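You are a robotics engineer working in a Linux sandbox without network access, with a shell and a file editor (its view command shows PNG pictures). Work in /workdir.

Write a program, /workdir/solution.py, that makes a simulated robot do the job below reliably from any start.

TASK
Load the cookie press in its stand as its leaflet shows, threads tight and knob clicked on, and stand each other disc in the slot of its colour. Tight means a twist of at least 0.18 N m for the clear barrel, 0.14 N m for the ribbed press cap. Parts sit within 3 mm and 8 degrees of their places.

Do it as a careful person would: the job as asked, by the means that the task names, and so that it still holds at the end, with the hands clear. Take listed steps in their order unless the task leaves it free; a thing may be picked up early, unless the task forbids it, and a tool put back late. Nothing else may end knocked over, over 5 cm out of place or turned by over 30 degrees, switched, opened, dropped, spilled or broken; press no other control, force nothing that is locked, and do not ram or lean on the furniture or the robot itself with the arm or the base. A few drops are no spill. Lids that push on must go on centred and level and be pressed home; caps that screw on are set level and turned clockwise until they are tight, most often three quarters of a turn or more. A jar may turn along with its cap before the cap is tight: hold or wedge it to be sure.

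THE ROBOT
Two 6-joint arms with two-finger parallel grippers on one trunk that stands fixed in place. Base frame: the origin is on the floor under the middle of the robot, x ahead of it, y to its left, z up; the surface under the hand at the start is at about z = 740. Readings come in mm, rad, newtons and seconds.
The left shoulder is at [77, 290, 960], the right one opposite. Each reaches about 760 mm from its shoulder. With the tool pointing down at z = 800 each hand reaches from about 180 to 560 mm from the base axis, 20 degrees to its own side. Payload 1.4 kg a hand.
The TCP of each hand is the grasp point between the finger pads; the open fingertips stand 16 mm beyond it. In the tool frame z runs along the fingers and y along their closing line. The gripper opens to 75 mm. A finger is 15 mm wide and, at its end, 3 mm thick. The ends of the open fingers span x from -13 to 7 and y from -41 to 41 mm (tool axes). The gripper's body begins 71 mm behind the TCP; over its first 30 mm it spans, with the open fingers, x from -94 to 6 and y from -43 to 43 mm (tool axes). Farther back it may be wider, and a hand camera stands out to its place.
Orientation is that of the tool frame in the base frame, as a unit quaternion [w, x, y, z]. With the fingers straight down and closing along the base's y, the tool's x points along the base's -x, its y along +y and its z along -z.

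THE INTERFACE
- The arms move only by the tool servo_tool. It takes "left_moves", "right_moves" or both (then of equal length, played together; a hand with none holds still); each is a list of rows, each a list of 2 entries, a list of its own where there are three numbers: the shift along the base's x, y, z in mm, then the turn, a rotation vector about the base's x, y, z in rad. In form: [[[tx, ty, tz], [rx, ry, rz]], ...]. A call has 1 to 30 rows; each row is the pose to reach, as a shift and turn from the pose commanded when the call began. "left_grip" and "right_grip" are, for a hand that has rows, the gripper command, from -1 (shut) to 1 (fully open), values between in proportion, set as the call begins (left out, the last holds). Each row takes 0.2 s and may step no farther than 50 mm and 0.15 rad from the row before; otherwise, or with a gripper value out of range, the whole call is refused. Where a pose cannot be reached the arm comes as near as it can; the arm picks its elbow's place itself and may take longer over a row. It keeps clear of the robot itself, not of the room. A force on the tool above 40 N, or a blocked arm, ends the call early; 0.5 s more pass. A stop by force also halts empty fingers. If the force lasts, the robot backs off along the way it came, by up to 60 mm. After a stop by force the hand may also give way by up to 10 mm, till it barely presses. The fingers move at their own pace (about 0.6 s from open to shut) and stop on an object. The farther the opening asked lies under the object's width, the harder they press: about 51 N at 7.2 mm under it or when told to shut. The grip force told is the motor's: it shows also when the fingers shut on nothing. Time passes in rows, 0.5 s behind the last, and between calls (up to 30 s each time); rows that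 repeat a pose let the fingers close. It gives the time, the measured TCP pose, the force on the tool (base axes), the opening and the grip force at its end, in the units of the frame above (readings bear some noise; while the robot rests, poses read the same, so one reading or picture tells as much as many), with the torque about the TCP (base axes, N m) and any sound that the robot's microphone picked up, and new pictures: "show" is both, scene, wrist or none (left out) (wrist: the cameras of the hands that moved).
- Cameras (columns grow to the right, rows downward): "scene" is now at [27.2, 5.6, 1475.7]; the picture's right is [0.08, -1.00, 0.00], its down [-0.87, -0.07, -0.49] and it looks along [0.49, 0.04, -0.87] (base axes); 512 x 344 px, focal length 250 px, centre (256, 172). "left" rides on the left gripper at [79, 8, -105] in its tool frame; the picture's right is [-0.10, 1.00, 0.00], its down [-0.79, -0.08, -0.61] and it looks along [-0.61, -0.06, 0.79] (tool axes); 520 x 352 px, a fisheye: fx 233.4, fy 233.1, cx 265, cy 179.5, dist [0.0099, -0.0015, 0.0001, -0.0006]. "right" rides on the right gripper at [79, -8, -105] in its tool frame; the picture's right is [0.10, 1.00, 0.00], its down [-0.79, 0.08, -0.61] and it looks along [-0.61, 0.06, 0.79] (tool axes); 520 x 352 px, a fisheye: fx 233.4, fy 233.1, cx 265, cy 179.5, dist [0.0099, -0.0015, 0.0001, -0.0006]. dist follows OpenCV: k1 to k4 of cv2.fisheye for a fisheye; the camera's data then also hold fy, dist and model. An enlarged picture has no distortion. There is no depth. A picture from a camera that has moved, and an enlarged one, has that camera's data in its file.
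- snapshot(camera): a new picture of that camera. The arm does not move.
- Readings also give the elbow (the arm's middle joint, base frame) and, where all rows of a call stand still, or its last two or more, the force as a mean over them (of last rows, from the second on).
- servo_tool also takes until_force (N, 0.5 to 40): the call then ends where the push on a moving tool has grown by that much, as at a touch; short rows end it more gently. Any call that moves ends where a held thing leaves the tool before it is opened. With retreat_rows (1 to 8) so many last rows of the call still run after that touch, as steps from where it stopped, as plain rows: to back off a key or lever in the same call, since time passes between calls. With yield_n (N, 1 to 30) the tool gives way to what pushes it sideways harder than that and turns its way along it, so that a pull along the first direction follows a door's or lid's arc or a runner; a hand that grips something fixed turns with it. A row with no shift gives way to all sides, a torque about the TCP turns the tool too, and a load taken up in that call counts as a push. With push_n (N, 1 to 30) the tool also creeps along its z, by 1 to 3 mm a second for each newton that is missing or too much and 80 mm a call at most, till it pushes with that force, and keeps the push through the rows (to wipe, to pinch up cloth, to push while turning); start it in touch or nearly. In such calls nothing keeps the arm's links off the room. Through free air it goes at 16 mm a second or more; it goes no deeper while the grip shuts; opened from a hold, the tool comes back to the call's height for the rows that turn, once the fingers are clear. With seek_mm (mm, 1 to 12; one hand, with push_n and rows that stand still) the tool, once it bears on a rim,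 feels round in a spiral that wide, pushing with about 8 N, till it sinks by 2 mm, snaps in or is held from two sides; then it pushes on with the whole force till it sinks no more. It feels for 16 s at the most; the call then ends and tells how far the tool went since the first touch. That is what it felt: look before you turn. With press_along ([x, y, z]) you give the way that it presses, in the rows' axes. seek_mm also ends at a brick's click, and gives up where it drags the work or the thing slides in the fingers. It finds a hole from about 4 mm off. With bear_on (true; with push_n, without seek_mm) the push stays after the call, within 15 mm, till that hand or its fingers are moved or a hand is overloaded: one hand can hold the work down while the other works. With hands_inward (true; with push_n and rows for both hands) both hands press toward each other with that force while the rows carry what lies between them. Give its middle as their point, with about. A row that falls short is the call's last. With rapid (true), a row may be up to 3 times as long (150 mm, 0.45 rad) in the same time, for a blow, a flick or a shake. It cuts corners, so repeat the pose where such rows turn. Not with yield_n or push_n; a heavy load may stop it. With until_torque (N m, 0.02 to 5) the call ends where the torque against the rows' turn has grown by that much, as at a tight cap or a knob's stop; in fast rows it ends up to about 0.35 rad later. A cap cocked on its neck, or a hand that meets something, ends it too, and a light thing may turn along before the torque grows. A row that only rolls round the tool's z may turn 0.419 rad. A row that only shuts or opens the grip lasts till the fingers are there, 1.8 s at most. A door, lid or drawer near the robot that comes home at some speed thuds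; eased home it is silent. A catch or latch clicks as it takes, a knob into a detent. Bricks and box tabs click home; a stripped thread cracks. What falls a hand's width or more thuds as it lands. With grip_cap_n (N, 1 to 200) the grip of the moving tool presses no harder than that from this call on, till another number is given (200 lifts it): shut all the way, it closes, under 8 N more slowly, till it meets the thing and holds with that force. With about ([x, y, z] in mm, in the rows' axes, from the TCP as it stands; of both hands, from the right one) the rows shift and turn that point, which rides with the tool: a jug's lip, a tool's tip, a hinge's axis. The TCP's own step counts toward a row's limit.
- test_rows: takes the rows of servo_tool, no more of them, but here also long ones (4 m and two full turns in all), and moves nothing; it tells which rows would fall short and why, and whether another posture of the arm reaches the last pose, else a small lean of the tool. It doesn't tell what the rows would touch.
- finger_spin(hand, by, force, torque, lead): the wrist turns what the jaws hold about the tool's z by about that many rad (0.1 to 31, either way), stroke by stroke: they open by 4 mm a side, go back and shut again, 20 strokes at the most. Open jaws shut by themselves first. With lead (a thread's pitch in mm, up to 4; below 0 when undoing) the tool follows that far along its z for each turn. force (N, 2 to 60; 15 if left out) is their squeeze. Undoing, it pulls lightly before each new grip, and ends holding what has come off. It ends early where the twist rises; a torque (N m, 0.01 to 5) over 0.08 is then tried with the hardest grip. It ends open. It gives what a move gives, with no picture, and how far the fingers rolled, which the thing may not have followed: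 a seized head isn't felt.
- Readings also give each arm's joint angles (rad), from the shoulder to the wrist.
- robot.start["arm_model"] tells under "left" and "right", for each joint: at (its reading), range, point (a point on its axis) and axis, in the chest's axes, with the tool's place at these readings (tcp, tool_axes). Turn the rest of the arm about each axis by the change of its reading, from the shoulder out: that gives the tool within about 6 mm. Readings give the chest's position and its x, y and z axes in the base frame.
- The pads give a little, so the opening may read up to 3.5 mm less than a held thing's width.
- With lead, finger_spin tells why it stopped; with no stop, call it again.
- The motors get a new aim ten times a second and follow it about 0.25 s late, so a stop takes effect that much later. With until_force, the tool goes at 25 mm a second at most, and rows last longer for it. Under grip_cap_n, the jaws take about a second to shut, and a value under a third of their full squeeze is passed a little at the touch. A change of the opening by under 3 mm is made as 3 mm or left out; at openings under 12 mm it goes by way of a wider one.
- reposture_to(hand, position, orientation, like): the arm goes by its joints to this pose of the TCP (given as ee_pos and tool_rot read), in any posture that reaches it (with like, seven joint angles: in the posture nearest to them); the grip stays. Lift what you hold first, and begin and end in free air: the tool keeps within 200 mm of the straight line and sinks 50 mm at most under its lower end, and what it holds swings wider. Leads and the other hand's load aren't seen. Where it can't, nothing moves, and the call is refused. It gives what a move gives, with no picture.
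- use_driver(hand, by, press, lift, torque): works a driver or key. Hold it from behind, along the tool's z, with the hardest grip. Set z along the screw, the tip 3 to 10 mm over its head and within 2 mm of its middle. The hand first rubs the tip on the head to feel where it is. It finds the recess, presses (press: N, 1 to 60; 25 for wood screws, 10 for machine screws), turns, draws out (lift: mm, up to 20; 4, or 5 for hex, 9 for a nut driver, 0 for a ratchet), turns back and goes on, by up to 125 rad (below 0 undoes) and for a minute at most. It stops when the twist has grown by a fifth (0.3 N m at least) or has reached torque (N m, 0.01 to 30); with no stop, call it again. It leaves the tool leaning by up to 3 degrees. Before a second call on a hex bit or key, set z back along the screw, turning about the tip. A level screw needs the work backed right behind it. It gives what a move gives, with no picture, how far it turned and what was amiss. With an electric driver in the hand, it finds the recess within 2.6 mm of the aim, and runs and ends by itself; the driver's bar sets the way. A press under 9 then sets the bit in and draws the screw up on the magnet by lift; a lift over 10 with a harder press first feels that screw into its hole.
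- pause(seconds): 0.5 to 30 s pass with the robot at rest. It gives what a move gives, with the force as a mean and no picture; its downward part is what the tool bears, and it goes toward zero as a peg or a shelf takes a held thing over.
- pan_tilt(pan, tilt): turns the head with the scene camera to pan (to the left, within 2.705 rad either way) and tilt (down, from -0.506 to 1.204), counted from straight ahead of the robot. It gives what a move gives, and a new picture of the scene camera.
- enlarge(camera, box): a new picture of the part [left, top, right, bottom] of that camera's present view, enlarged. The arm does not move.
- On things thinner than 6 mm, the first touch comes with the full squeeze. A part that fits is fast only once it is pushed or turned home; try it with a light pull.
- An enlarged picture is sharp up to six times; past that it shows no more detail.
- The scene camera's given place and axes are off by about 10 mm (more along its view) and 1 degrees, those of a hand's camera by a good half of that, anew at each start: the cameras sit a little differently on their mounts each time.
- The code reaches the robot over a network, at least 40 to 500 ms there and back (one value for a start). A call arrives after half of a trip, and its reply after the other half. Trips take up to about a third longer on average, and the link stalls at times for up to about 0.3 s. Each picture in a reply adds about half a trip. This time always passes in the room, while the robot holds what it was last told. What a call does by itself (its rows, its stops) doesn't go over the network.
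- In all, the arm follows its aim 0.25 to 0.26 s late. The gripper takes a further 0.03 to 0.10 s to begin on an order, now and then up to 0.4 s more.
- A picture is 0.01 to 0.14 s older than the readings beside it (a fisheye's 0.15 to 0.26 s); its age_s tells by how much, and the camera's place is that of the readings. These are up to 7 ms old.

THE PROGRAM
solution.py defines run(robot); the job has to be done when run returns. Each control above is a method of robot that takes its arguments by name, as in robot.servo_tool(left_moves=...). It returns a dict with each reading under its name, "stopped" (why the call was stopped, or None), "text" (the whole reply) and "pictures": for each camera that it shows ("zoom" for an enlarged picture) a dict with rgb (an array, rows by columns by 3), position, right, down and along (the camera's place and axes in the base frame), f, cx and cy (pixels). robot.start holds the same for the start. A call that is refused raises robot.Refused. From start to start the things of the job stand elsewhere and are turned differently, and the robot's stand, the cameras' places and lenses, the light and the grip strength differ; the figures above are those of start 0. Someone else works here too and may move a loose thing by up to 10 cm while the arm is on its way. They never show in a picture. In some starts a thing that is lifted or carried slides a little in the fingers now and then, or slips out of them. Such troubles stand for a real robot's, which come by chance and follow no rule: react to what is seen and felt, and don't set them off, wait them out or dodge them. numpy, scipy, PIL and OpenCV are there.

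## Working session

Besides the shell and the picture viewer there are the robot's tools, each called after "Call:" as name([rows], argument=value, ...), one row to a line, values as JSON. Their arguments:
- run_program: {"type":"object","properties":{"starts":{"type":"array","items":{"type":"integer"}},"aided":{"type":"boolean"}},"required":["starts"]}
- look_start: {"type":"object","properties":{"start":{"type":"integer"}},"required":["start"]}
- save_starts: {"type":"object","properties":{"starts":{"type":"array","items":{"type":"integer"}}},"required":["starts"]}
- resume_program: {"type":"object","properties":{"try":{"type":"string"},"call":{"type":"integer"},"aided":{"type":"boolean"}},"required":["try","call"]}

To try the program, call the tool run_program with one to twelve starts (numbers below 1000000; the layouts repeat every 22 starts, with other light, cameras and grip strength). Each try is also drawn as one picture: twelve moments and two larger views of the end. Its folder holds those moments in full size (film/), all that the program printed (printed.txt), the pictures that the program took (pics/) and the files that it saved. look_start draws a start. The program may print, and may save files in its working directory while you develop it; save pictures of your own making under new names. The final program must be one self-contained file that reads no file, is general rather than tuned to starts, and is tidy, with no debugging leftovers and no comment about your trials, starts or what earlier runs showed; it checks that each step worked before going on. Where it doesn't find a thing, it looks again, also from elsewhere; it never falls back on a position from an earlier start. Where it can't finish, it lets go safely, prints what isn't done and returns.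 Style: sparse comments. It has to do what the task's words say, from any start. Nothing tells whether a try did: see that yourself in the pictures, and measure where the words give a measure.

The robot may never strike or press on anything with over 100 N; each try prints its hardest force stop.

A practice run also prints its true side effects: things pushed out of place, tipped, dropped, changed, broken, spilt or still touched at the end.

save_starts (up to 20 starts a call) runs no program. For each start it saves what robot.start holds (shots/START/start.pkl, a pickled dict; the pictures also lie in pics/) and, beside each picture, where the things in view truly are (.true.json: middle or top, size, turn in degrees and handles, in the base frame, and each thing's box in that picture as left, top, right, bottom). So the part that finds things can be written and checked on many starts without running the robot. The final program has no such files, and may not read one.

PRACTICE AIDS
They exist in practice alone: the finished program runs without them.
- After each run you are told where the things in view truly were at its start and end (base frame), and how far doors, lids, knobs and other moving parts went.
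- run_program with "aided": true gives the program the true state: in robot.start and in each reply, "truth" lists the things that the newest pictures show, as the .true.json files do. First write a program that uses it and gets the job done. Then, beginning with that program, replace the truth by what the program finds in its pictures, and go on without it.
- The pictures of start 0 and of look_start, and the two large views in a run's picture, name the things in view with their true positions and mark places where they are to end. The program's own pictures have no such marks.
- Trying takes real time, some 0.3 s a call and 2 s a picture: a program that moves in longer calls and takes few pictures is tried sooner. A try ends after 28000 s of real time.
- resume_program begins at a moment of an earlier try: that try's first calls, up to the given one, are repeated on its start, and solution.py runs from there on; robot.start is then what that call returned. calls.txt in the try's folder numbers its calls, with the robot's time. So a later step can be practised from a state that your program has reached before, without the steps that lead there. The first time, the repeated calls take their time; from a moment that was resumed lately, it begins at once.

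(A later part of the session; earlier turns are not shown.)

```bash
cd /workdir; cat src/job.py
```

```text
from plan import *
from contextlib import suppress
from itertools import product


PADS = np.array([0.0, 0.0, 10.0])


class Job:
    def __init__(self, robot):
        self.robot, self.belief = robot, Belief()
        self.world = World(self.belief)
        self.survey = Survey(robot, self.world)
        self.arms = [Arm(robot, side, self.belief) for side in ('left', 'right')]
        self.taken = None

    def note(self, *words, **things):
        pass

    # moving about

    def travel(self, arm, goal, opening=None):
        """Takes the arm to a pose, or to joint readings, around whatever stands in the way."""
        parking = goal.ndim == 1
        for other in self.arms:
            if other is not arm and not parking:
                self.park(other)
        arm.aim()
        points = self.world.obstacles(*(arm.load or ())[:1])
        stops = route(arm, goal if parking else arm.joints(goal)[0], max(arm.width, opening or 0), points, arm.load)
        if stops is None:
            raise Trouble('no free way for the arm')
        arm.parked = False
        self.must(arm.swing(stops, grip=opening, hold=int(not parking)))

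    def must(self, reply):
        if reply['stopped']:
            raise Trouble(reply['stopped'])
        return reply

    def park(self, arm):
        if not arm.parked:
            self.travel(arm, arm.aside)
            arm.parked = True

    def look_around(self):
        for arm in self.arms:
            self.park(arm)
        for pan in (0.0, 0.3, -0.3):
            self.survey.shoot(pan)
            if self.survey.read(*(arm.load[0] for arm in self.arms if arm.load)):
                self.note('survey', {p.name: p.T is not None and np.r_[p.centre(), np.degrees(np.arccos(p.T[2, 2].clip(-1, 1)))].round().astype(int).tolist() for p in self.world.parts.values() if not p.home and p not in self.world.pockets.values()})
                return
        raise Trouble('the stand is not in sight')

    def start(self):
        for arm in self.arms:
            found = arm.find_fingers()
            self.must(arm.swing([arm.aside]))
            arm.parked = True
            if not (found or arm.find_fingers()):
                raise Trouble(f'the {arm.side} camera does not show its fingers')
        self.look_around()
        self.persist(self.calibrate)

    def calibrate(self, mishaps):
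        """Each hand looks at the stand from two sides, which ties the arms and the head to it."""
        for arm in self.arms:
            for turn in (-40, 40):
                self.travel(arm, self.viewpoint(arm, turn + 8 * mishaps))
                view = arm.wide()
                self.see_stand(arm, view, radius=48 + 14 * mishaps)
            arm.palette = Palette(view, self.survey.palette)
        return self.survey.read()

    def viewpoint(self, arm, turn):
        target = apply(self.belief.stand(), DECK * UP)
        d = target - SH[arm.side]
        yaw = np.degrees(np.arctan2(d[1], d[0])) + turn
        poses = [pose(target - R @ (arm.mount[:3, 3] + reach * ry(0.2) @ arm.mount[:3, 2]), R)
                 for reach in (290, 340, 400, 470) for tilt in (0, 15, 30) for R in (hand(yaw, tilt), hand(yaw - turn / 2, tilt))]
        points = self.world.obstacles()
        costs = [pose_cost(arm, lifted(T, -35), 75, points, 35) + 0.15 * i for i, T in enumerate(poses)]
        if not np.isfinite(min(costs)):
            raise Trouble('no place to look from')
        return poses[int(np.argmin(costs))]

    # looking with the hand

    def blocks(self, arm, *leave):
        held = placed(arm.tool() @ arm.load[1], arm.load[0].cover) if arm.load and arm.load[0] not in leave else []
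        near = [s for p in self.world.parts.values() if p.T is not None and p not in leave
                and np.linalg.norm(p.centre() - arm.tool()[:3, 3]) < 260 for s in placed(p.T, p.cover)]
        return arm.blocks() + held + near

    def around(self, seat):
        return apply(self.belief.stand(), spokes(8) * (42 if seat[2, 2] > 0.5 else 55) + seat[:3, 3] * [1, 1, 0] + 28 * UP)

    def see_stand(self, arm, view, radius=None):
        """Finds the stand, with the parts that sit fast in it, and so learns the arm's errors too."""
        self.belief.loosen_stand(0.3, 0.15)
        fast = [p for p in self.world.parts.values() if p.home and p.name in ('nozzle ring', 'clear barrel', 'press cap')]
        shape = Group([(self.survey.stand_shape, pose())] + [(p.shape, p.seat) for p in fast])
        blocks = self.blocks(arm, *fast)
        guess = self.belief.stand()
        for last in (False, True):
            prior, update = self.belief.sight(arm.camera, self.belief.stand, np.zeros((6, 6)))
            fix = search(shape, view, guess, prior, blocks, radius)
            self.note('stand', fix=fix, shape=shape, view=view, blocks=blocks, was=guess, prior=prior, arm=arm)
            if fix.support > 0.6 or last:
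                break
            self.belief.touched(arm.side)
            self.belief.loosen_stand(2, 1)
        if fix.support < 0.4 or fix.count < 20:
            raise Trouble('the stand is not where it was')
        update(fix)
        view.T = arm.camera()
        self.world.settle()

    def see_part(self, arm, part, unsure=7.0):
        """Finds a resting part from close by. It is taken to rest flat unless a leaning pose fits clearly better."""
        def attempt(guess, lean):
            lies = abs(guess[2, 2]) < 0.5
            others = swivelled(guess, part.centre(guess), (-8, 8) if unsure > 3 and (len(part.likes) == 6 or lies) else ())
            if lies and part.name == 'clear barrel':
                prior = spread(unsure, lean / 4, lean / 4, unsure)
                return search(barrel_outline(), view, guess, prior, blocks, others=others, rough=True), lambda fix: fix.T
            prior, update = self.belief.sight(arm.camera, lambda x: guess, spread(unsure, 0.3 + lean / 4 + unsure / 10, lean, unsure))
            return search(part.shape, view, guess, prior, blocks, others=others), update

        view = arm.close_up(np.vstack([apply(part.T, part.body) + 2.5 * unsure * u for u in spokes(4)]))
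        blocks, guesses, part.rivals = arm.blocks() + self.world.screens(part), [part.T] + part.rivals, []
        lean = 5.0 if part.name == 'dough log' else max(part.height / 60, 0.3)
        fix, update = max((attempt(guess, lean) for guess in guesses), key=lambda a: a[0].support)
        if unsure > 3 and (part.astray or fix.support < 0.5):
            leaning = max((attempt(guess, 11) for guess in guesses), key=lambda a: a[0].support)
            self.note('leaning', fix.support, leaning[0].support, len(guesses))
            if leaning[0].support > max(fix.support + 0.14, 0.5):
                fix, update = leaning
        self.note(part.name, fix=fix, shape=part.shape, view=view, blocks=blocks, was=part.T, arm=arm)
        if fix.support <= 0.3:
            if part.name in HUES:
                part.astray = part.disowned = False
            raise Trouble(f'the {part.name} is not where it was')
        part.T = update(fix)
        self.world.track_rest()

    def see_spare(self, arm, part):
        """Finds a disc by the holder that it stands in, and makes sure of its colour."""
        world, guess = self.world, self.world.holder
        view = arm.close_up(apply(guess, box((-105, 105), (-42, 42), (0, 50))))
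        blocks = self.blocks(arm)
        prior, update = self.belief.sight(arm.camera, lambda x: guess, spread(12, 1, 0.2, 4))
        fix = search(self.survey.holder_shape, view, guess, prior, blocks, 20, [guess @ pose((x, 0, 0)) for x in (-36, 36)])
        self.note('holder', fix=fix, shape=self.survey.holder_shape, view=view, blocks=blocks, was=guess, prior=prior, arm=arm)
        if fix.support < 0.4:
            raise Trouble('the holder is not where it was')
        world.holder = update(fix)
        world.settle()
        view.T = arm.camera()
        hue = rim_hue(arm.palette, view, part.T)
        self.note('hue', hue)
        if np.linalg.norm(hue) > 0.7 and max(HUES, key=lambda name: hue @ HUES[name]) != part.name:
            inmates = list(world.pockets.values())
            for inmate in inmates:
                world.unseat(inmate)
            self.survey.fill_pockets(inmates, lambda T: rim_hue(arm.palette, view, T))
            part.astray = part.disowned = world.loose(part)
            raise Trouble(f'the {part.name} is not where it was')

    def examine(self, part):
        """Looks at a loose part from where nothing hides it, and tells the top of the lying barrel from its foot."""
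        points, screens, looks = self.world.obstacles(), self.world.screens(part), []
        for arm, yaw, tilt in product(self.arms, range(-120, 121, 10), range(-12, 40, 12)):
            R = hand(yaw, tilt)
            sight = R @ ry(0.35) @ arm.mount[:3, 2]
            T = pose(part.centre() - R @ arm.mount[:3, 3] - 215 * sight, R)
            if not part.doubtful() or abs(sight @ part.T[:3, 2]) < 0.13:
                looks.append((pose_cost(arm, T, 75, points, 10) + 8 * unseen(arm, T, part, screens) + (tilt / 20)**2, arm, T))
        cost, arm, T = min(looks, key=lambda look: look[0])
        if np.isfinite(cost):
            self.travel(arm, T, 75)
            self.see_part(arm, part)
        if np.isfinite(cost) and part.doubtful():
            score = uprightness(part, *(arm.close_up(apply(S, cylinder(24, -4, 12))) for S in (part.T, part.T @ part.flip)))
            self.note('ends', score, part.T[:3, 2])
            part.T = part.T @ part.flip if score < 0 else part.T
            part.ends_known, part.doubt = abs(score) >= part.doubt, max(part.doubt - 0.06, 0)
        part.examined = True

    def see_load(self, arm, view):
        """Finds how the part sits in the fingers."""
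        part, H = arm.load
        T, blocks = arm.tool() @ H, arm.blocks()
        both = np.kron(np.eye(2), arm.tool()[:3, :3])
        tight = both @ np.diag(np.array([0.7, 0.4, 0.7, *np.radians([0.5, 0.8, 0.5])])**2) @ both.T
        fix = refine(part.shape, [view], T, tight, blocks, (2, 1.2, 0.8, 0.5, 0.5), plain=True)
        for drop, margin in ((0, 1.08), (9, 1.2), (18, 1.2)):
            S = lifted(T, -drop)
            free = search(part.shape, view, S, spread(3, 3, 3, 5), blocks, plain=True,
                          others=swivelled(S, S[:3, 3], (-6, 6) if len(part.likes) == 6 else ()))
            if free.count > margin * fix.count + 2:
                self.note('slid', drop, fix.count, free.count)
                fix = free
        self.note('held ' + part.name, fix=fix, shape=part.shape, view=view, blocks=blocks, was=T)
        if fix.support > 0.35:
            arm.load = part, inv(arm.tool()) @ fix.T

    def inspect(self, arm, part, put_there=True):
        """Whether the part is down in the seat that it was last carried to."""
        slot = part.slot
        seat, part.seat = seat_of(self.world, part, slot)[0], None
        part.T = self.belief.stand() @ seat
        view = arm.close_up(np.vstack([apply(part.T, part.body), self.around(seat)]))
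        self.see_stand(arm, view)
        T, part.T = self.belief.stand() @ seat, None
        blocks = arm.blocks() + placed(self.belief.stand(), self.survey.stand_shape.solids)
        blocks += [s for p in self.world.parts.values() if p.seat is not None for s in placed(p.T, p.shape.solids)]
        fix = search(part.shape, view, T, spread(1.5, 4, 4, 3), blocks)
        self.note('seated ' + part.name, fix=fix, shape=part.shape, view=view, blocks=blocks, was=T, arm=arm)
        high = fix.support > 0.5 and between(T, fix.T)[2] > 2.8
        if part.name == 'tree disc':
            there, high = tone_share(arm.palette, view, apply(T, spokes(48) * 21 + 3 * UP), blocks, 'green') > 0.5, False
        elif part.name in HUES:
            there = suits(part.name, rim_hue(arm.palette, view, T)) and (put_there or fix.support > 0.45)
        elif part.name == 'dough log':
            there = put_there or hue_of(arm.palette, view, apply(T, np.vstack([spokes(16) * r + 50 * UP for r in (5, 10, 14)])), 0)[0] > 0.3
        else:
            there = fix.support > (0.3 if put_there else 0.5)
        if there:
            part.seat = inv(self.belief.stand()) @ fix.T if high else seat
            part.home = not high and slot is None and part.name not in FASTENED
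            if part.name in HUES:
                self.world.lodgers[self.world.slots[part.name] if slot is None else slot] = part
        part.astray |= not there
        self.world.settle()
        return there and not high

    def hunt(self, part):
        """Looks with the hands for a part that the head doesn't see: in its seat, and all around."""
        part.astray = True
        for arm, turn in product(self.arms, (-40, 40)):
            self.travel(arm, self.viewpoint(arm, turn), 75)
            if part.sent:
                self.inspect(arm, part, put_there=False)
            if part.T is None:
                self.survey.seek(part, [arm.wide()], arm.close_up, arm.palette)
            if part.T is not None:
                return
        part.disowned = False
        raise Trouble(f'the {part.name} is not in sight')

    # taking and leaving

    def touch_down(self, arm, tool, middle, look):
        """Sets the fingertips down beside a disc that lies flat."""
        for again in range(4):
            if again:
                self.must(arm.go(lifted(tool(), 24)))
            self.must(arm.go(arm.poised(tool(), 10), step=7, hold=2))
            look(1.5)
            arm.trim(middle, apply(tool(), middle), 0.7, 6, dipping=True)
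            self.must(arm.dip(middle, apply(tool(), middle)[2] - 3))
            self.belief.touched(arm.side)
            off = apply(arm.tool(), middle) - apply(tool(), middle)
            self.note('touched', off, arm.reply[arm.side + '_force'])
            if np.linalg.norm(off[:2]) < 2 + 0.5 * again and off[2] < 1.5 + 0.3 * again:
                return

    def grasp(self, part, option):
        """Shuts the fingers on a resting part; gives up early if it lies otherwise than the plan took it to."""
        arm, grip = option.arm, option.grip

        def tool():
            return part.T @ option.like @ grip.G

        def look(unsure):
            if unseen(arm, arm.tool(), part, self.world.screens(part)) < 0.6:
                self.see_part(arm, part, unsure)
            elif unsure > 3:
                with suppress(Trouble):
                    self.see_stand(arm, arm.wide())

        planned, rise = tool(), rise_over(part, part.T, tool())
        if self.world.loose(part) and not part.examined and unseen(arm, lifted(planned, rise), part, self.world.screens(part)) > 0.4:
            self.examine(part)
            return False
        self.travel(arm, lifted(planned, rise), opening_for(grip))
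        if part.seat is not None:
            self.see_stand(arm, arm.close_up(self.around(part.seat)))
        elif part in self.world.pockets.values():
            self.see_spare(arm, part)
< truncated lines 293-327 >
....tool())
        if part.seat is not None:
            rise = max(rise, seat_of(self.world, part)[1] + 10)
        self.world.unseat(part)
        self.belief.touched(arm.side)
        self.must(arm.go(lifted(arm.tool(), 8), lifted(arm.tool(), rise + 4), step=14))

    def let_go(self, arm, grip, rise, hold_still=False):
        part, H = arm.load
        part.T, part.examined, arm.load = arm.tool() @ H, False, None
        if not hold_still:
            self.must(arm.relax())
        self.must(arm.grip(opening_for(grip), grip_cap_n=200))
        self.must(arm.go(lifted(arm.tool(), max(rise, rise_over(part, part.T, arm.tool()))), hold=1))
        self.belief.touched(arm.side)

    def set_down(self, option, T):
        arm, part = option.arm, option.arm.load[0]

        def tool(h):
            return lifted(T @ option.like @ inv(arm.load[1]), h)

        self.travel(arm, tool(25))
        self.see_load(arm, arm.close_up(apply(arm.tool() @ arm.load[1], part.body)))
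        self.must(arm.go(tool(7), hold=1))
        if between(tool(7), arm.tool())[2] < 5:
            self.must(arm.go(tool(-3), step=3, hold=1, free=False))
        self.note('set down', between(tool(0), arm.tool()))
        self.let_go(arm, option.grip, 20)
        part.T = pose((part.centre() - part.centre(T)) * [1, 1, 0]) @ T

    def insert(self, option, slot):
        """Brings the held part into its seat, as far as it goes with a push. False if it doesn't go in."""
        arm, part = option.arm, option.arm.load[0]
        seat, entry = seat_of(self.world, part, slot)
        short = SHORT.get(part.name, 0)

        def tool(h):
            return lifted(self.belief.stand() @ seat @ option.like @ inv(arm.load[1]), h)

        def look():
            view = arm.close_up(np.vstack([self.around(seat), apply(arm.tool() @ arm.load[1], part.body)]))
            if option.grip.kind != 'faces':
                self.see_load(arm, view)
            self.see_stand(arm, view)

        def gap():
            return apply(arm.tool(), foot())[2] - apply(tool(0), foot())[2]

        def foot():
            body = apply(arm.tool() @ arm.load[1], part.body)
            return apply(inv(arm.tool()), body[body[:, 2] < body[:, 2].min() + 3].mean(0))

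        self.travel(arm, tool(entry + 28))
        look()
        for shift in np.vstack([np.zeros((2, 3)), 1.3 * spokes(3), 2.2 * spokes(5, 1)]):
            self.must(arm.go(arm.poised(tool(entry), 8), step=7, hold=2))
            if gap() > entry + 16:
                return False
            look()
            arm.trim(foot(), apply(tool(entry), foot()) + shift, 0.5, 6, dipping=True)
            self.note('poised', between(tool(entry), arm.tool()))
            self.must(arm.dip(foot(), apply(tool(entry), foot())[2] - (3 if entry - short < 3 else 8)))
            self.note('dipped', between(tool(entry), arm.tool()), arm.reply[arm.side + '_force'])
            self.belief.touched(arm.side)
            if entry - short < 3 or gap() < entry - (3.6 if part.name in TWIST else 2.2):
                break
            self.must(arm.go(tool(entry + 24)))
        else:
            return False
        if part.name == 'tree disc':
            look()
            arm.trim(foot(), apply(tool(short), foot()), 0.4, 8)
            self.note('trimmed', between(tool(short), arm.tool()), arm.reply[arm.side + '_force'])
        else:
            self.must(arm.go(tool(short), step=6, hold=1, free=False))
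            self.note('down', between(tool(short), arm.tool()), arm.reply[arm.side + '_force'], sounds(arm.reply))
        if part.name not in SHORT:
            self.must(arm.follow([arm.joints(tool(max(gap() - 3, 0)))[0]] * 2, press=(0, 3), hold=2))
            self.note('pressed', between(tool(short), arm.tool()), arm.reply[arm.side + '_force'], sounds(arm.reply))
        part.seat = seat
        return True

    def click(self, option, part):
        """Pushes the knob on, harder and harder, till it is heard to snap or bears more than a loose one could."""
        arm = option.arm
        q = arm.joints(self.belief.stand() @ part.seat @ option.like @ inv(arm.load[1]))[0]
        for force in (6, 11, 15, 18, 22, 26, 31):
            reply = arm.follow([q] * 2, press=(force - 3, force), hold=2)
            self.note('pressed', force, between(arm.tool_at(q), arm.tool()), arm.reply[arm.side + '_force'], sounds(reply), reply['stopped'])
            if 'snap' in reply['text']:
                return True
        return reply[arm.side + '_force'][2] > 27

    def twist(self, arm, axis, wanted):
        """Winds the wrist up against the thread; whether it bore this twist over the joints' friction."""
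        before, start = arm.tool(), arm.aim()
        about = apply(arm.read @ inv(before), axis)
        for angle in np.arange(0.05, 0.24, 0.02):
            reply = self.must(arm.send([pose(about, rot(-angle * arm.to_read(UP))) @ pose(-about) @ start] * 3))
            lever = (arm.tool()[:3, 3] - axis) / 1000
            torque = (reply[arm.side + '_wrist_torque'] + np.cross(lever, reply[arm.side + '_force']))[2] - 0.12
            self.note('twist', angle, torque, between(before, arm.tool()))
            if torque >= wanted:
                return True
        return False

    def screw(self, option, part, degrees):
        """Turns the part stroke by stroke, clockwise or, below zero, back. True if it came tight."""
        arm, grip, H = option.arm, option.grip, option.arm.load[1]
        T = self.belief.stand() @ part.seat @ option.like
        first, last = stroke_range(arm, part, grip, lifted(T, 11), self.world.obstacles(part))[::int(np.sign(degrees))]
        self.note('strokes', first, last)

        def state():
            now = inv(T) @ arm.tool() @ H
            return np.degrees(np.arctan2(now[1, 0], now[0, 0])) * T[2, 2], now[2, 3] * T[2, 2], np.hypot(*now[:2, 3])

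        def turn(to, step, h):
            angles = np.linspace(state()[0], to, int(abs(to - state()[0]) / step) + 2)[1:]
            return [arm.joints(lifted(S @ inv(H), h))[0] for S in swivelled(T, T[:3, 3], angles)]

        turned, height = 0, state()[1]
        for _ in range(40):
            start, h, _ = state()
            reply = arm.follow(turn(last, 6.5, h), **(dict(press=4, until_torque=0.25) if degrees > 0 else {}))
            self.note('stroke', between(T, arm.tool() @ H), reply['stopped'], 100 * np.array(reply[arm.side + '_wrist_torque']), reply[arm.side + '_force'], sounds(reply))
            if degrees > 0 and not turned and (state()[1] > 8.5 or state()[2] > 6.5):
                self.lift(arm)
                raise Trouble(f'the {part.name} rides on the rim')
            tight = degrees > 0 and reply['stopped'] and self.twist(arm, T[:3, 3], TWIST[part.name] + 0.18)
            turned += abs(state()[0] - start)
            if tight or turned > abs(degrees):
                return bool(tight)
            if abs(state()[0] - last) < 15:
                arm.send([fk(arm.side, arm.q)[0]] * 2, grip=opening_for(grip) - 6, grip_cap_n=200)
                H = inv(grip.G)
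                arm.load = part, H
                self.must(arm.follow(turn(first, 7.8, max(height - np.sign(degrees) * PITCH * turned / 360, 0))))
                arm.grip(0, grip_cap_n=part.force)
            if not grip.holds(arm.width):
                break
        return False

    def fasten(self, option):
        """Screws or clicks the part that is held in its seat, lets it go and checks on it."""
        arm, part = option.arm, option.arm.load[0]
        fast = self.screw(option, part, 1350) if part.name in TWIST else part.name != 'palm knob' or self.click(option, part)
        if part.name in TWIST and not fast and option.grip.holds(arm.width):
            self.lift(arm)
            if part.name == 'clear barrel':
                arm.load, part.ends_known = (part, arm.load[1] @ part.flip), True
                self.taken.grip = min(part.grips, key=lambda g: np.abs(g.G - part.flip @ option.grip.G).max())
            raise Trouble(f'the thread of the {part.name} does not take')
        self.let_go(arm, option.grip, 20, part.name in SHORT)
        if not self.inspect(arm, part):
            part.cocked = part.name in TWIST and part.seat is not None
            raise Trouble(f'the {part.name} is not down in its seat')
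        if not fast:
            raise Trouble(f'the {part.name} is not fast')
        part.home = part.slot is None

    # the job

    def back_off(self, arm):
        arm.go(lifted(arm.tool(), 25), hold=3, free=False)

    def recover(self):
        """Gets the hands clear after a mishap, and finds out afresh where everything is."""
        for arm in self.arms:
            part = arm.load and arm.load[0]
            if part and part.seat is not None:
                self.let_go(arm, self.taken.grip, 20)
            elif not arm.parked:
                self.back_off(arm)
            if arm.load and not self.taken.grip.holds(arm.width):
                seat = self.belief.stand() @ seat_of(self.world, part, part.slot)[0]
                near = part.sent and np.linalg.norm(between(seat, arm.tool() @ arm.load[1])[:2]) < 60
                arm.load, part.astray = None, True
                arm.grip(75, grip_cap_n=200)
                if near:
                    self.inspect(arm, part, put_there=False)
        self.world.settle()
        self.look_around()

    def carry(self, part, aside):
        """Takes a part one stage nearer to its place, or aside. True if it was carried anywhere."""
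        arm = next((a for a in self.arms if a.load), None)
        if arm is None and part.T is None:
            return self.hunt(part)
        if arm is None and self.world.loose(part) and not part.examined and (part.astray or part.doubtful()):
            self.examine(part)
        if arm is None and not aside and part.name in STACK and (others := in_the_way(self.world, self.arms, part)):
            return self.place(others[0], aside=True)
        move = plan_move(self.world, self.arms, part, arm and {(arm, self.taken.grip): self.taken}, aside)
        if not np.isfinite(move.cost):
            raise Trouble(f'no way to take the {part.name} to its place')
        self.note('plan', part.name, move.take.arm.side, move.take.grip.kind, move.take.grip.tilt, move.take.cost, move.leave.cost,
                  move.slot, None if move.spot is None else move.spot[:3, 2:])
        if arm is None and not self.grasp(part, move.take):
            return False
        part.slot, part.sent = move.slot, move.spot is None
        if part.name in FASTENED and part.seat is not None:
            part.seat = seat_of(self.world, part)[0]
            if not part.cocked:
                return self.fasten(move.take)
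            self.screw(move.take, part, -1000)
            part.cocked = False
        if arm is None:
            self.lift(move.take.arm)
        if move.spot is not None:
            self.set_down(move.leave, move.spot)
        elif self.insert(move.leave, move.slot):
            self.fasten(move.leave)
        else:
            self.back_off(move.leave.arm)
            if part.name in STACK:
                self.carry(part, aside=True)
            raise Trouble(f'the {part.name} does not go in')
        return True

    def persist(self, step):
        """Repeats a step till it tells that it is done, and recovers after each mishap."""
        mishaps, shaken = 0, False
        for _ in range(24):
            try:
                if shaken:
                    self.recover()
                shaken = False
                if step(mishaps):
                    return
            except (Trouble, self.robot.Refused) as why:
                self.note('TROUBLE', why)
                mishaps, shaken = mishaps + 1, True
                if mishaps > 5:
                    raise
        raise Trouble('the work does not get on')

    def place(self, part, aside=False):
        def step(mishaps):
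            self.save(part.name)
            part.astray |= mishaps > 1
            return part.home or self.carry(part, aside) and aside

        self.persist(step)

    def free_spares(self):
        """Spare discs that the press would hem in are taken out beforehand, and wait in the slots of others."""
        world = self.world
        hindered = {p: hindrance(world, self.arms, p) for p in world.pockets.values()}
        for spare in sorted(hindered, key=hindered.get, reverse=True):
            if hindered[spare] > (2 if other_slots(world, spare) else 8):
                self.place(spare, aside=True)

    def work(self):
        world = self.world
        spares = [world.parts[name] for name in HUES]
        for part in map(world.parts.get, STACK):
            if part.name == 'clear barrel' and not part.home:
                self.free_spares()
            self.place(part)
        while spares := [p for p in spares if not p.home]:
            ready = [p for p in spares if world.slots[p.name] not in world.lodgers]
            moves = {p: plan_move(world, self.arms, p) for p in ready if p.T is not None}
            self.place(max(ready, key=lambda p: p in moves and (1 + (moves[p].slot is not None)) * np.isfinite(moves[p].cost)))
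        for arm in self.arms:
            self.park(arm)

    def put_down(self, arm):
        """Leaves the held part on the table, however it lies in the fingers."""
        part, H = arm.load
        points, poses = self.world.obstacles(), []
        for spot, yaw, tilt in product(free_spots(self.world, self.arms, part, 50), range(-90, 91, 30), (0, 20, 40)):
            R = hand(yaw, tilt)
            body = apply(pose(R=R) @ H, part.body)
            poses.append(pose(spot - [*body.mean(0)[:2], min(body[:, 2].min(), -20) - 12], R))
        self.travel(arm, min(poses, key=lambda T: pose_cost(arm, T, 75, points, 30)))
        arm.go(lifted(arm.tool(), -14), step=4, free=False)

    def give_up(self):
        """Puts down what is held and takes the hands away."""
        for arm in self.arms:
            with suppress(Exception):
                if arm.load and arm.load[0].seat is None and self.taken.grip.holds(arm.width):
                    self.carry(arm.load[0], aside=True)
            with suppress(Exception):
                if arm.load and arm.load[0].seat is None and self.taken.grip.holds(arm.width):
                    self.put_down(arm)
                if arm.load:
                    self.let_go(arm, self.taken.grip, 30)
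            with suppress(Exception):
                if not arm.parked:
                    self.back_off(arm)
                self.park(arm)


def run(robot):
    job = Job(robot)
    try:
        job.start()
        job.work()
    except Exception as why:
        job.give_up()
        print(f'Stopped: {why}. Not done:', ', '.join(p.name for p in job.world.parts.values() if not p.home) or 'nothing')


def sounds(reply):
    return [l for l in reply['text'].split('\n') if not l.startswith(('left', 'right', 'time', 'chest', 'head pan', 'stopped'))]
```

```bash
cd /workdir; sed -n 290,330p src/job.py; cat src/world.py
```

```text
            self.see_stand(arm, arm.close_up(self.around(part.seat)))
        elif part in self.world.pockets.values():
            self.see_spare(arm, part)
        else:
            look(3.5 if part.examined else 7.0)
        if np.linalg.norm(between(planned, tool()) * [1, 1, 1, 80, 80, 80]) > 16:
            return False
        thin = part.height < 5 and grip.kind == 'above' and part.seat is None
        if thin and part.T[2, 2]**2 > 0.99 and not self.world.on_rest(part):
            self.touch_down(arm, tool, apply(inv(grip.G), 1.5 * UP), look)
        else:
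            self.must(arm.go(lifted(tool(), rise - 16), step=9, hold=1))
            arm.trim(PADS, apply(tool(), PADS), 2, 3)
            self.must(arm.go(tool(), step=7, hold=2))
            if thin:
                look(1.0)
            for _ in range(4):
                if abs(between(tool(), arm.tool())[2]) > (0.9 if thin else 2):
                    self.must(arm.go(lifted(tool(), 12), hold=1))
                    self.must(arm.go(tool(), step=5, hold=2))
            arm.relax()
            arm.trim(PADS, apply(tool(), PADS), 1.2, 4)
        self.note('at grasp', between(tool(), arm.tool()))
        arm.grip(0, grip_cap_n=part.force)
        self.note('gripped', arm.width, arm.reply[arm.side + '_grasp_force'], between(tool(), arm.tool()))
        if not grip.holds(arm.width):
            arm.grip(opening_for(grip), grip_cap_n=200)
            part.disowned = True
            raise Trouble(f'the fingers missed the {part.name}')
        centre = pose(grip.G[:3, 3] * [0, 0, 1] if grip.kind != 'faces' else grip.G[:3, 3])
        wanted = inv(grip.G) @ centre
        off = between(wanted, inv(arm.tool()) @ part.T @ option.like @ centre) * [1, 0, 1, 0, 1, 0]
        arm.load, self.taken = (part, nudge(wanted, off) @ inv(centre)), option
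        return True

    def lift(self, arm):
        part, H = arm.load
        rise = rise_over(part, arm.tool() @ H, arm.tool())
        if part.seat is not None:
            rise = max(rise, seat_of(self.world, part)[1] + 10)
        self.world.unseat(part)
from arm import *
from functools import lru_cache


def shell(r, z0, z1, gap=7.0):
    """Points over the side and top of an upright cylinder."""
    rings = [(r, z) for z in np.linspace(z0, z1, int((z1 - z0) / gap) + 2)] + [(a, z1) for a in np.arange(0, r - 3, gap)]
    return np.vstack([spokes(int(6.3 * a / gap) + 1) * a + z * UP for a, z in rings])


def lattice(low, high, gap):
    axes = [np.linspace(a, b, int(np.ceil((b - a) / gap)) + 1) for a, b in zip(low, high)]
    return np.stack(np.meshgrid(*axes), -1).reshape(-1, 3)


def level(T):
    return pose([*T[:2, 3], TABLE], rz(np.arctan2(T[1, 0], T[0, 0])))


FACE = np.array([(x, z) for z in np.arange(15.35, -8, -0.5)
                 for x in np.arange(4.75, np.interp(z, [-34, 1, 15.6], [-49, -21.3, -6]), -0.5)])


TILTS = (0, 8, 16, 24, 32, 38, 44, 48, 52, -12)
STEEP = (57, 62, -30, -38, -46, -54, -62)
ACROSS = (-90, -75, 75, 90)


class Grip:
    """A way to hold a part: the tool's pose in the part's frame, and the width between the pads."""

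    def __init__(self, G, width, tilt, kind, risk=0.0):
        self.G, self.width, self.tilt, self.kind = G, width, tilt, kind
        self.cost = (min(abs(tilt), 90 - abs(tilt)) / 40)**2 + risk

    def moved(self, T):
        other = copy(self)
        other.G = T @ self.G
        return other

    def holds(self, opening):
        return max(self.width - 4.5, 1) < opening < self.width + 3


def from_above(width, low, high, tilts=TILTS, yaw=0, risk=0.0):
    """The pads hold an upright part between two heights, their lowest corner at low."""
    grips = []
    for tilt in tilts:
        R = hand(0, tilt)
        P = FACE[:, :1] * R[:, 0] + FACE[:, 1:] * R[:, 2]
        z = low + 0.25 - P[:, 2].min()
        touching = P[P[:, 2] + z <= min(high, low + 9)]
        grips.append(Grip(pose(R=rz(np.radians(yaw))) @ pose([-touching[:, 0].mean(), 0, z], R), width, tilt, 'above', risk))
    return grips


def from_side(width, z, tilts, pad=(-0.5, 0, 11), risk=2.5):
    """A point of the pads lies on the part's axis at height z."""
    return [Grip(pose(z * UP - hand(0, tilt) @ pad, hand(0, tilt)), width, tilt, 'side', risk) for tilt in tilts]


def by_faces(depth):
    return Grip(pose([24 - depth + 15.6, 0, 1.5], np.array([[0, 0, -1], [-1, 0, 0], [0, 1, 0]])), 3.0, 0, 'faces')


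class Part:
    """rests gives the height of the part's middle for each lean, in degrees, at which it can rest."""

    def __init__(self, name, shape, cover, rests, force, turns=24, either_way=False):
        self.name, self.shape, self.rests, self.force, self.either_way = name, shape, rests, force, either_way
        self.radius, _, self.height = np.max(cover, axis=0)
        self.points = np.vstack([shell(*c) for c in cover])
        self.body = np.vstack([spokes(12) * r * 1.02 + z * UP for r, *ends in cover for z in ends])
        self.planes = solid(self.body)
        self.cover = [drum(r + 1, a, b) for r, a, b in cover]
        self.flip = pose(self.height * UP, rx(np.pi))
        self.likes = [pose(R=rz(2 * np.pi * k / turns)) for k in range(turns)]
        if either_way:
            self.likes += [S @ self.flip for S in self.likes]
        self.T = self.seat = self.slot = None
        self.grips, self.rivals, self.doubt = [], [], 0.12
        self.home = self.sent = self.astray = self.cocked = self.examined = self.ends_known = self.disowned = False

    def centre(self, T=None):
        return apply(self.T if T is None else T, self.height / 2 * UP)

    def doubtful(self):
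        """Whether this is the barrel lying on its side, with its top not yet told from its foot."""
        return self.name == 'clear barrel' and self.T is not None and abs(self.T[2, 2]) < 0.5 and not self.ends_known

    def found_at(self, T):
        same = self.T is not None and T is not None and np.linalg.norm(self.centre() - self.centre(T)) < 15
        self.ends_known &= same and abs(T[:3, 2] @ self.T[:3, 2]) > 0.9
        self.T = T @ self.flip if self.ends_known and T[:3, 2] @ self.T[:3, 2] < 0 else T
        self.examined = False

    def resting(self, lean, yaw=0):
        T = pose(R=rz(np.radians(yaw)) @ ry(np.radians(lean))) @ pose(-self.height / 2 * UP)
        return pose(self.rests.get(lean, -apply(T, self.body)[:, 2].min()) * UP) @ T


SPARES = {'star disc': WARM, 'heart disc': BLUE, 'fish disc': COOL, 'shell disc': WARM}


def make_parts():
    def any_side(width, low, high, middle):
        return from_above(width, low, high) + from_above(width, low, high, STEEP, risk=2.5) + from_side(width, middle, ACROSS)

    ring = Part('nozzle ring', ring_shape(), [(32, 0, 21)], {0: 10.5, 90: 28.3, 180: 10.5}, 25, 6)
    ring.grips = from_above(56.5, 10.5, 21, yaw=30) + from_above(65, 10.5, 21, (44, 48, 52, -38, -46), risk=4) + from_side(65, 10.5, ACROSS)
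    tree = Part('tree disc', disc_shape(GREEN), [(24, 0, 3)], {0: 1.5}, 12)
    tree.grips = from_above(48, 0.3, 3)
    barrel = Part('clear barrel', barrel_shape(), [(24, 0, 95)], {0: 47.5, 90: 24}, 40)
    barrel.grips = from_above(48, 74, 95) + from_side(48, 66, (-62, -54, -46, 46, 54, 62), (-1, 0, 8), 0) + from_side(48, 50, ACROSS)
    dough = Part('dough log', dough_shape(), [(19.5, 0, 50)], {0: 25, 90: 19.5}, 4, either_way=True)
    dough.grips = any_side(39, 38, 47, 25)
    piston = Part('piston', piston_shape(), [(20, 0, 7), (6, 7, 67), (4, 67, 78)], {0: 39, 103: 12.7}, 25)
    piston.grips = from_above(12, 53, 67) + from_side(12, 55, (-62, -54, 54, 60, 66)) + from_side(12, 40, ACROSS)
    cap = Part('press cap', cap_shape(), [(29, 0, 17)], {0: 8.5, 90: 29, 180: 8.5}, 40)
    cap.grips = any_side(58, 3, 15, 8)
    knob = Part('palm knob', knob_shape(), [(11.6, 0, 14), (19, 14, 24), (9, 24, 28)], {0: 14, 63: 16.8, 90: 19, 180: 14}, 40)
    knob.grips = any_side(38, 12.5, 23.4, 18.5)
    for part, grips in ((ring, ring.grips), (barrel, barrel.grips), (cap, cap.grips), (knob, any_side(38, 3.5, 14, 9.5))):
        part.grips = part.grips + [g.moved(part.flip) for g in grips if abs(g.tilt) < 70]
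    spares = [Part(name, disc_shape(colour), [(24, 0, 3)], {0: 1.5, 90: 24}, 15, 48, True) for name, colour in SPARES.items()]
    for spare in spares:
        spare.grips = [by_faces(13)] + from_side(48, 1.5, (-90, -75, -60, -52, -45, -38, 38, 45, 52, 60, 75), risk=0.7)
        spare.grips += from_above(48, 0.3, 3, (0, 16, 32, 38, 44), risk=1.5)
    return {p.name: p for p in (ring, tree, barrel, dough, piston, cap, knob, *spares)}


def box(x, y, z):
    return np.array([(a, b, c) for a in x for b in y for c in z], float)


class Hull:
    """Convex pieces, for quick distances to points."""

    def __init__(self, pieces):
        planes = [solid(p) for p in pieces]
        self.planes, self.first = np.vstack(planes), np.cumsum([0] + [len(p) for p in planes[:-1]])
        self.corners = np.vstack(pieces)

    def distance(self, P):
        return np.maximum.reduceat(P @ self.planes[:, :3].T + self.planes[:, 3], self.first, axis=1).min(initial=99)


@lru_cache(None)
def hand_hull(width, side):
    sections = [(15.6, -6, 3), (1, -21.5, 5), (-11, -31, 7), (-34, -49, 15.5), (-71, -90, 30)]
    pieces = [np.vstack([box((back, 5), (k * width / 2, k * (width / 2 + thick)), (z,)) for z, back, thick in pair])
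              for k in (-1, 1) for pair in (sections[:2], sections[1:4], sections[3:])]
    y = 8 if side == 'left' else -8
    camera = apply(pose((79, y, -105), ry(-0.66)), box((-16, 16), (-16, 16), (-29, 2)))
    return Hull(pieces + [box((-100, 12), (-52, 52), (-135, -65)), box((-85, -3), (-42, 42), (-205, -135)),
                          camera, box((0, 85), (y / 2 - 13, y / 2 + 13), (-140, -104))])


POCKETS = 36.0 * np.arange(4) - 54


def standing(x, z):
    """A disc on its rim with its middle at x and height z, facing along x."""
    return pose([x - 1.5, 0, z], ry(np.pi / 2))


def pocket(k):
    return standing(POCKETS[k], 29)


class World:
    """Where everything is, as far as it is known."""

    def __init__(self, belief):
        self.belief, self.parts = belief, make_parts()
        self.fixtures = {'robot': np.vstack([lattice((160, -430, 760), (160, 430, 895), 15),
                                             lattice((0, -430, 895), (160, 430, 895), 20)])}
        self.stand_points = np.vstack([lattice((-140, -48, DECK), (140, 48, DECK), 8),
                                       spokes(36) * 36 + SOCKET + 8 * UP])
        self.holder = self.table = self.rest = None
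        self.slots, self.lodgers, self.pockets = {}, {}, {}

    def settle(self):
        """Parts that sit in the stand or the holder go along with it."""
        for part in self.parts.values():
            if part.seat is not None:
                part.T = self.belief.stand() @ part.seat
        for k, part in self.pockets.items():
            part.T = self.holder @ pocket(k)

    def loose(self, part):
        return part.seat is None and part not in self.pockets.values()

    def track_rest(self):
        """The disc rest is known by the tree disc that lies on it."""
        disc = self.parts['tree disc']
        if disc.T is not None and disc.seat is None and abs(disc.T[2, 3] - TABLE - 18) < (1.5 if disc.astray else 5):
            self.rest = level(disc.T)

    def on_rest(self, part):
        return self.rest is not None and part.T is not None and np.linalg.norm(part.centre() - apply(self.rest, 19.5 * UP)) < 14

    def ground(self, P, margin=0):
        """The height of what lies under these points: the stand, the holder, the disc rest or the table."""
        height = np.full(len(P), TABLE)
        for T, half, top in ((self.rest, (8, 8), 18), (self.holder, (72, 32), 18), (self.belief.stand(), (140, 48), DECK)):
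            if T is not None:
                height[(np.abs(apply(inv(T), P)[:, :2]) < np.add(half, margin)).all(1)] = TABLE + top
        return height

    def misfit(self, part, T):
        """How far a part at T would be sunk into the ground, or hang over it."""
        P = apply(T, np.vstack([part.body, part.points]))
        return max((self.ground(P, -4) - P[:, 2]).max(), (P[:, 2] - self.ground(P, 4)).min(), 0)

    def unseat(self, part):
        part.T = part.seat = None
        self.lodgers, self.pockets = ({k: p for k, p in places.items() if p is not part}
                                      for places in (self.lodgers, self.pockets))

    def obstacles(self, *leave):
        stand = apply(self.belief.stand(), self.stand_points)
        for p in leave:
            if p.astray and p.T is not None and p.seat is None:
                stand = stand[(np.linalg.norm(stand - p.centre(), axis=1) > 55) | (stand[:, 2] > apply(p.T, p.body)[:, 2].min() + 4)]
        clouds = [*self.fixtures.values(), stand]
        if self.holder is not None:
            clouds.append(apply(self.holder, lattice((-72, -32, 18), (72, 32, 18), 8)))
        return np.vstack(clouds + [apply(p.T, p.points) for p in self.parts.values()
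                                   if p.T is not None and p not in leave])

    def screens(self, part):
        """The solids that may hide a part from a hand's camera."""
        solids = placed(self.belief.stand(), [prism(rectangle(140, 48), 0, DECK - 2.5)])
        if self.holder is not None:
            solids += placed(self.holder, [prism(rectangle(72, 32), 0, 15.5)])
        return solids + [s for p in self.parts.values() if p.T is not None and p is not part
                         and np.linalg.norm(p.centre() - part.centre()) < 200 for s in placed(p.T, p.cover)]


def clearance(side, q, T, width, points, load=None):
    """Room between the obstacles and an arm whose tool is at T. load is a held part with its pose in the tool."""
    hull = hand_hull(int(width), side)
    near = points[np.abs(points - apply(T, (-20, 0, -60))).max(1) < 260]
    P = apply(inv(T), near)
    heights = apply(T, hull.corners)[:, 2] - TABLE
    room = [hull.distance(P[np.abs(P - (0, 0, -95)).max(1) < 150]), heights[hull.corners[:, 2] < -20].min()]
    if heights.min() < -0.6:
        return heights.min()
    joints = fk(side, q)[1]
    for centre in (joints[3], joints[4], 0.7 * joints[3] + 0.3 * joints[2]):
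        room.append(np.linalg.norm(near - centre, axis=1).min(initial=199) - 48)
    if load is not None:
        part, H = load
        P = apply(inv(H), P)
        P = P[np.abs(P).max(1) < 140]
        room += [(P @ part.planes[:, :3].T + part.planes[:, 3]).max(1).min(initial=99),
                 apply(T @ H, part.body)[:, 2].min() - TABLE]
    return min(room)


def strain(q, spare):
    """How awkward a posture is; infinite if it can't be taken."""
    margin = np.minimum(q - LOW, HIGH - q).min()
    if spare < 1 or margin < 0.04:
        return np.inf
    stretch = (max(55 - spare, 0) / 25)**2 + (max(9 - spare, 0) / 4)**2
    return stretch + (max(0.2 - margin, 0) / 0.12)**2 + 0.25 * q[5]**2 + 0.8 * q[4]**2


def opening_for(grip):
    return float(np.clip(grip.width + 19, 27, 75))


def pose_cost(arm, T, width, points, rise, limit=np.inf):
    """The cost of having the tool at T and of coming down to it from rise above."""
    if T[2, 2] > -0.35:
        return np.inf
    stops = [(S, *arm.joints(S, rough=True)) for S in (T, pose(rise * UP) @ T)]
    cost = max(strain(q, spare + 5 * i) for i, (_, q, spare) in enumerate(stops)) + 3 * T[2, 1]**2
    if cost >= limit:
        return np.inf
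    room = min(clearance(arm.side, q, S, width, points) for S, q, _ in stops)
    return np.inf if room < 2.5 else cost + (max(13 - room, 0) / 5)**2


def unseen(arm, tool, part, screens):
    """The share of a resting part that the hand's camera can't see."""
    return hidden(apply(part.T, part.body), (tool @ arm.mount)[:3, 3], screens).mean()


def raised(arm, T, z):
    """Joint readings for the tool at height z or higher over T, drawn toward the shoulder where it must be."""
    inward = (SH[arm.side] - T[:3, 3]) * [1, 1, 0]
    for back in (0, 30, 60, 100, 150, 200):
        q, spare = arm.joints(pose(max(z - T[2, 3], 0) * UP + back * inward / np.linalg.norm(inward)) @ T, rough=True)
        q = np.clip(q, LOW + 0.04, HIGH - 0.04)
        if spare > 12:
            break
    return q


WAYS = np.vstack([UP, spokes(8), (spokes(8) + UP) * 0.7])


def route(arm, goal, width, points, load=None):
    """Joint stops that bring the arm to the goal clear of everything, or None."""
    def place(q):
        return arm.tool_at(q, rough=True)

    def room(q):
        return clearance(arm.side, q, place(q), width, points, load)

    def way_out(q):
        stops = [q]
        while room(stops[-1]) < 26 and len(stops) < 9:
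            steps = [np.clip(arm.joints(pose(12 * d) @ place(stops[-1]), rough=True)[0], LOW + 0.02, HIGH - 0.02) for d in WAYS]
            stops.append(max(steps, key=room))
        return stops

    def free(stops, wanted, slope):
        fine = [q for a, b in zip(stops, stops[1:]) for q in np.linspace(a, b, int(np.abs(b - a).max() / 0.04) + 2)[1:]]
        spots = np.array([place(q)[:3, 3] for q in fine])
        needs = np.minimum(wanted, np.minimum(*(r - 1 + slope * np.linalg.norm(spots - T[:3, 3], axis=1) for r, T in ends)))
        return all(room(fine[i]) >= needs[i] for i in np.argsort(np.arange(len(fine)) % 4, kind='stable'))

    def links(first, last):
        yield []
        for z in (830, 860, 895, 935, 980, 1030):
            a, b, middle = (raised(arm, place(q), z) for q in (first, last, (first + last) / 2))
            yield from ([middle], [a], [b], [a, b], [a, middle, b])
        rng = np.random.default_rng(0)
        for _ in range(40):
            a, b = (raised(arm, T, T[2, 3] + rng.uniform(0, 90)) for T in map(place, (first, last)))
            yield [a, np.clip((a + b) / 2 + [0, -0.5, 0, 0, 0, 0] + rng.normal(0, 0.25, 6), LOW + 0.1, HIGH - 0.1), b]

    ends = [(room(q), place(q)) for q in (arm.q, goal)]
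    for escape, wanted, slope in ((False, 22, 0.2), (True, 22, 0.12), (True, 11, 0.03)):
        out, back = (way_out(q) if escape else [q] for q in (arm.q, goal))
        for via in links(out[-1], back[-1]):
            if free(out + via + back[::-1], wanted, slope):
                return out[1:] + via + back[::-1]
    return None
```

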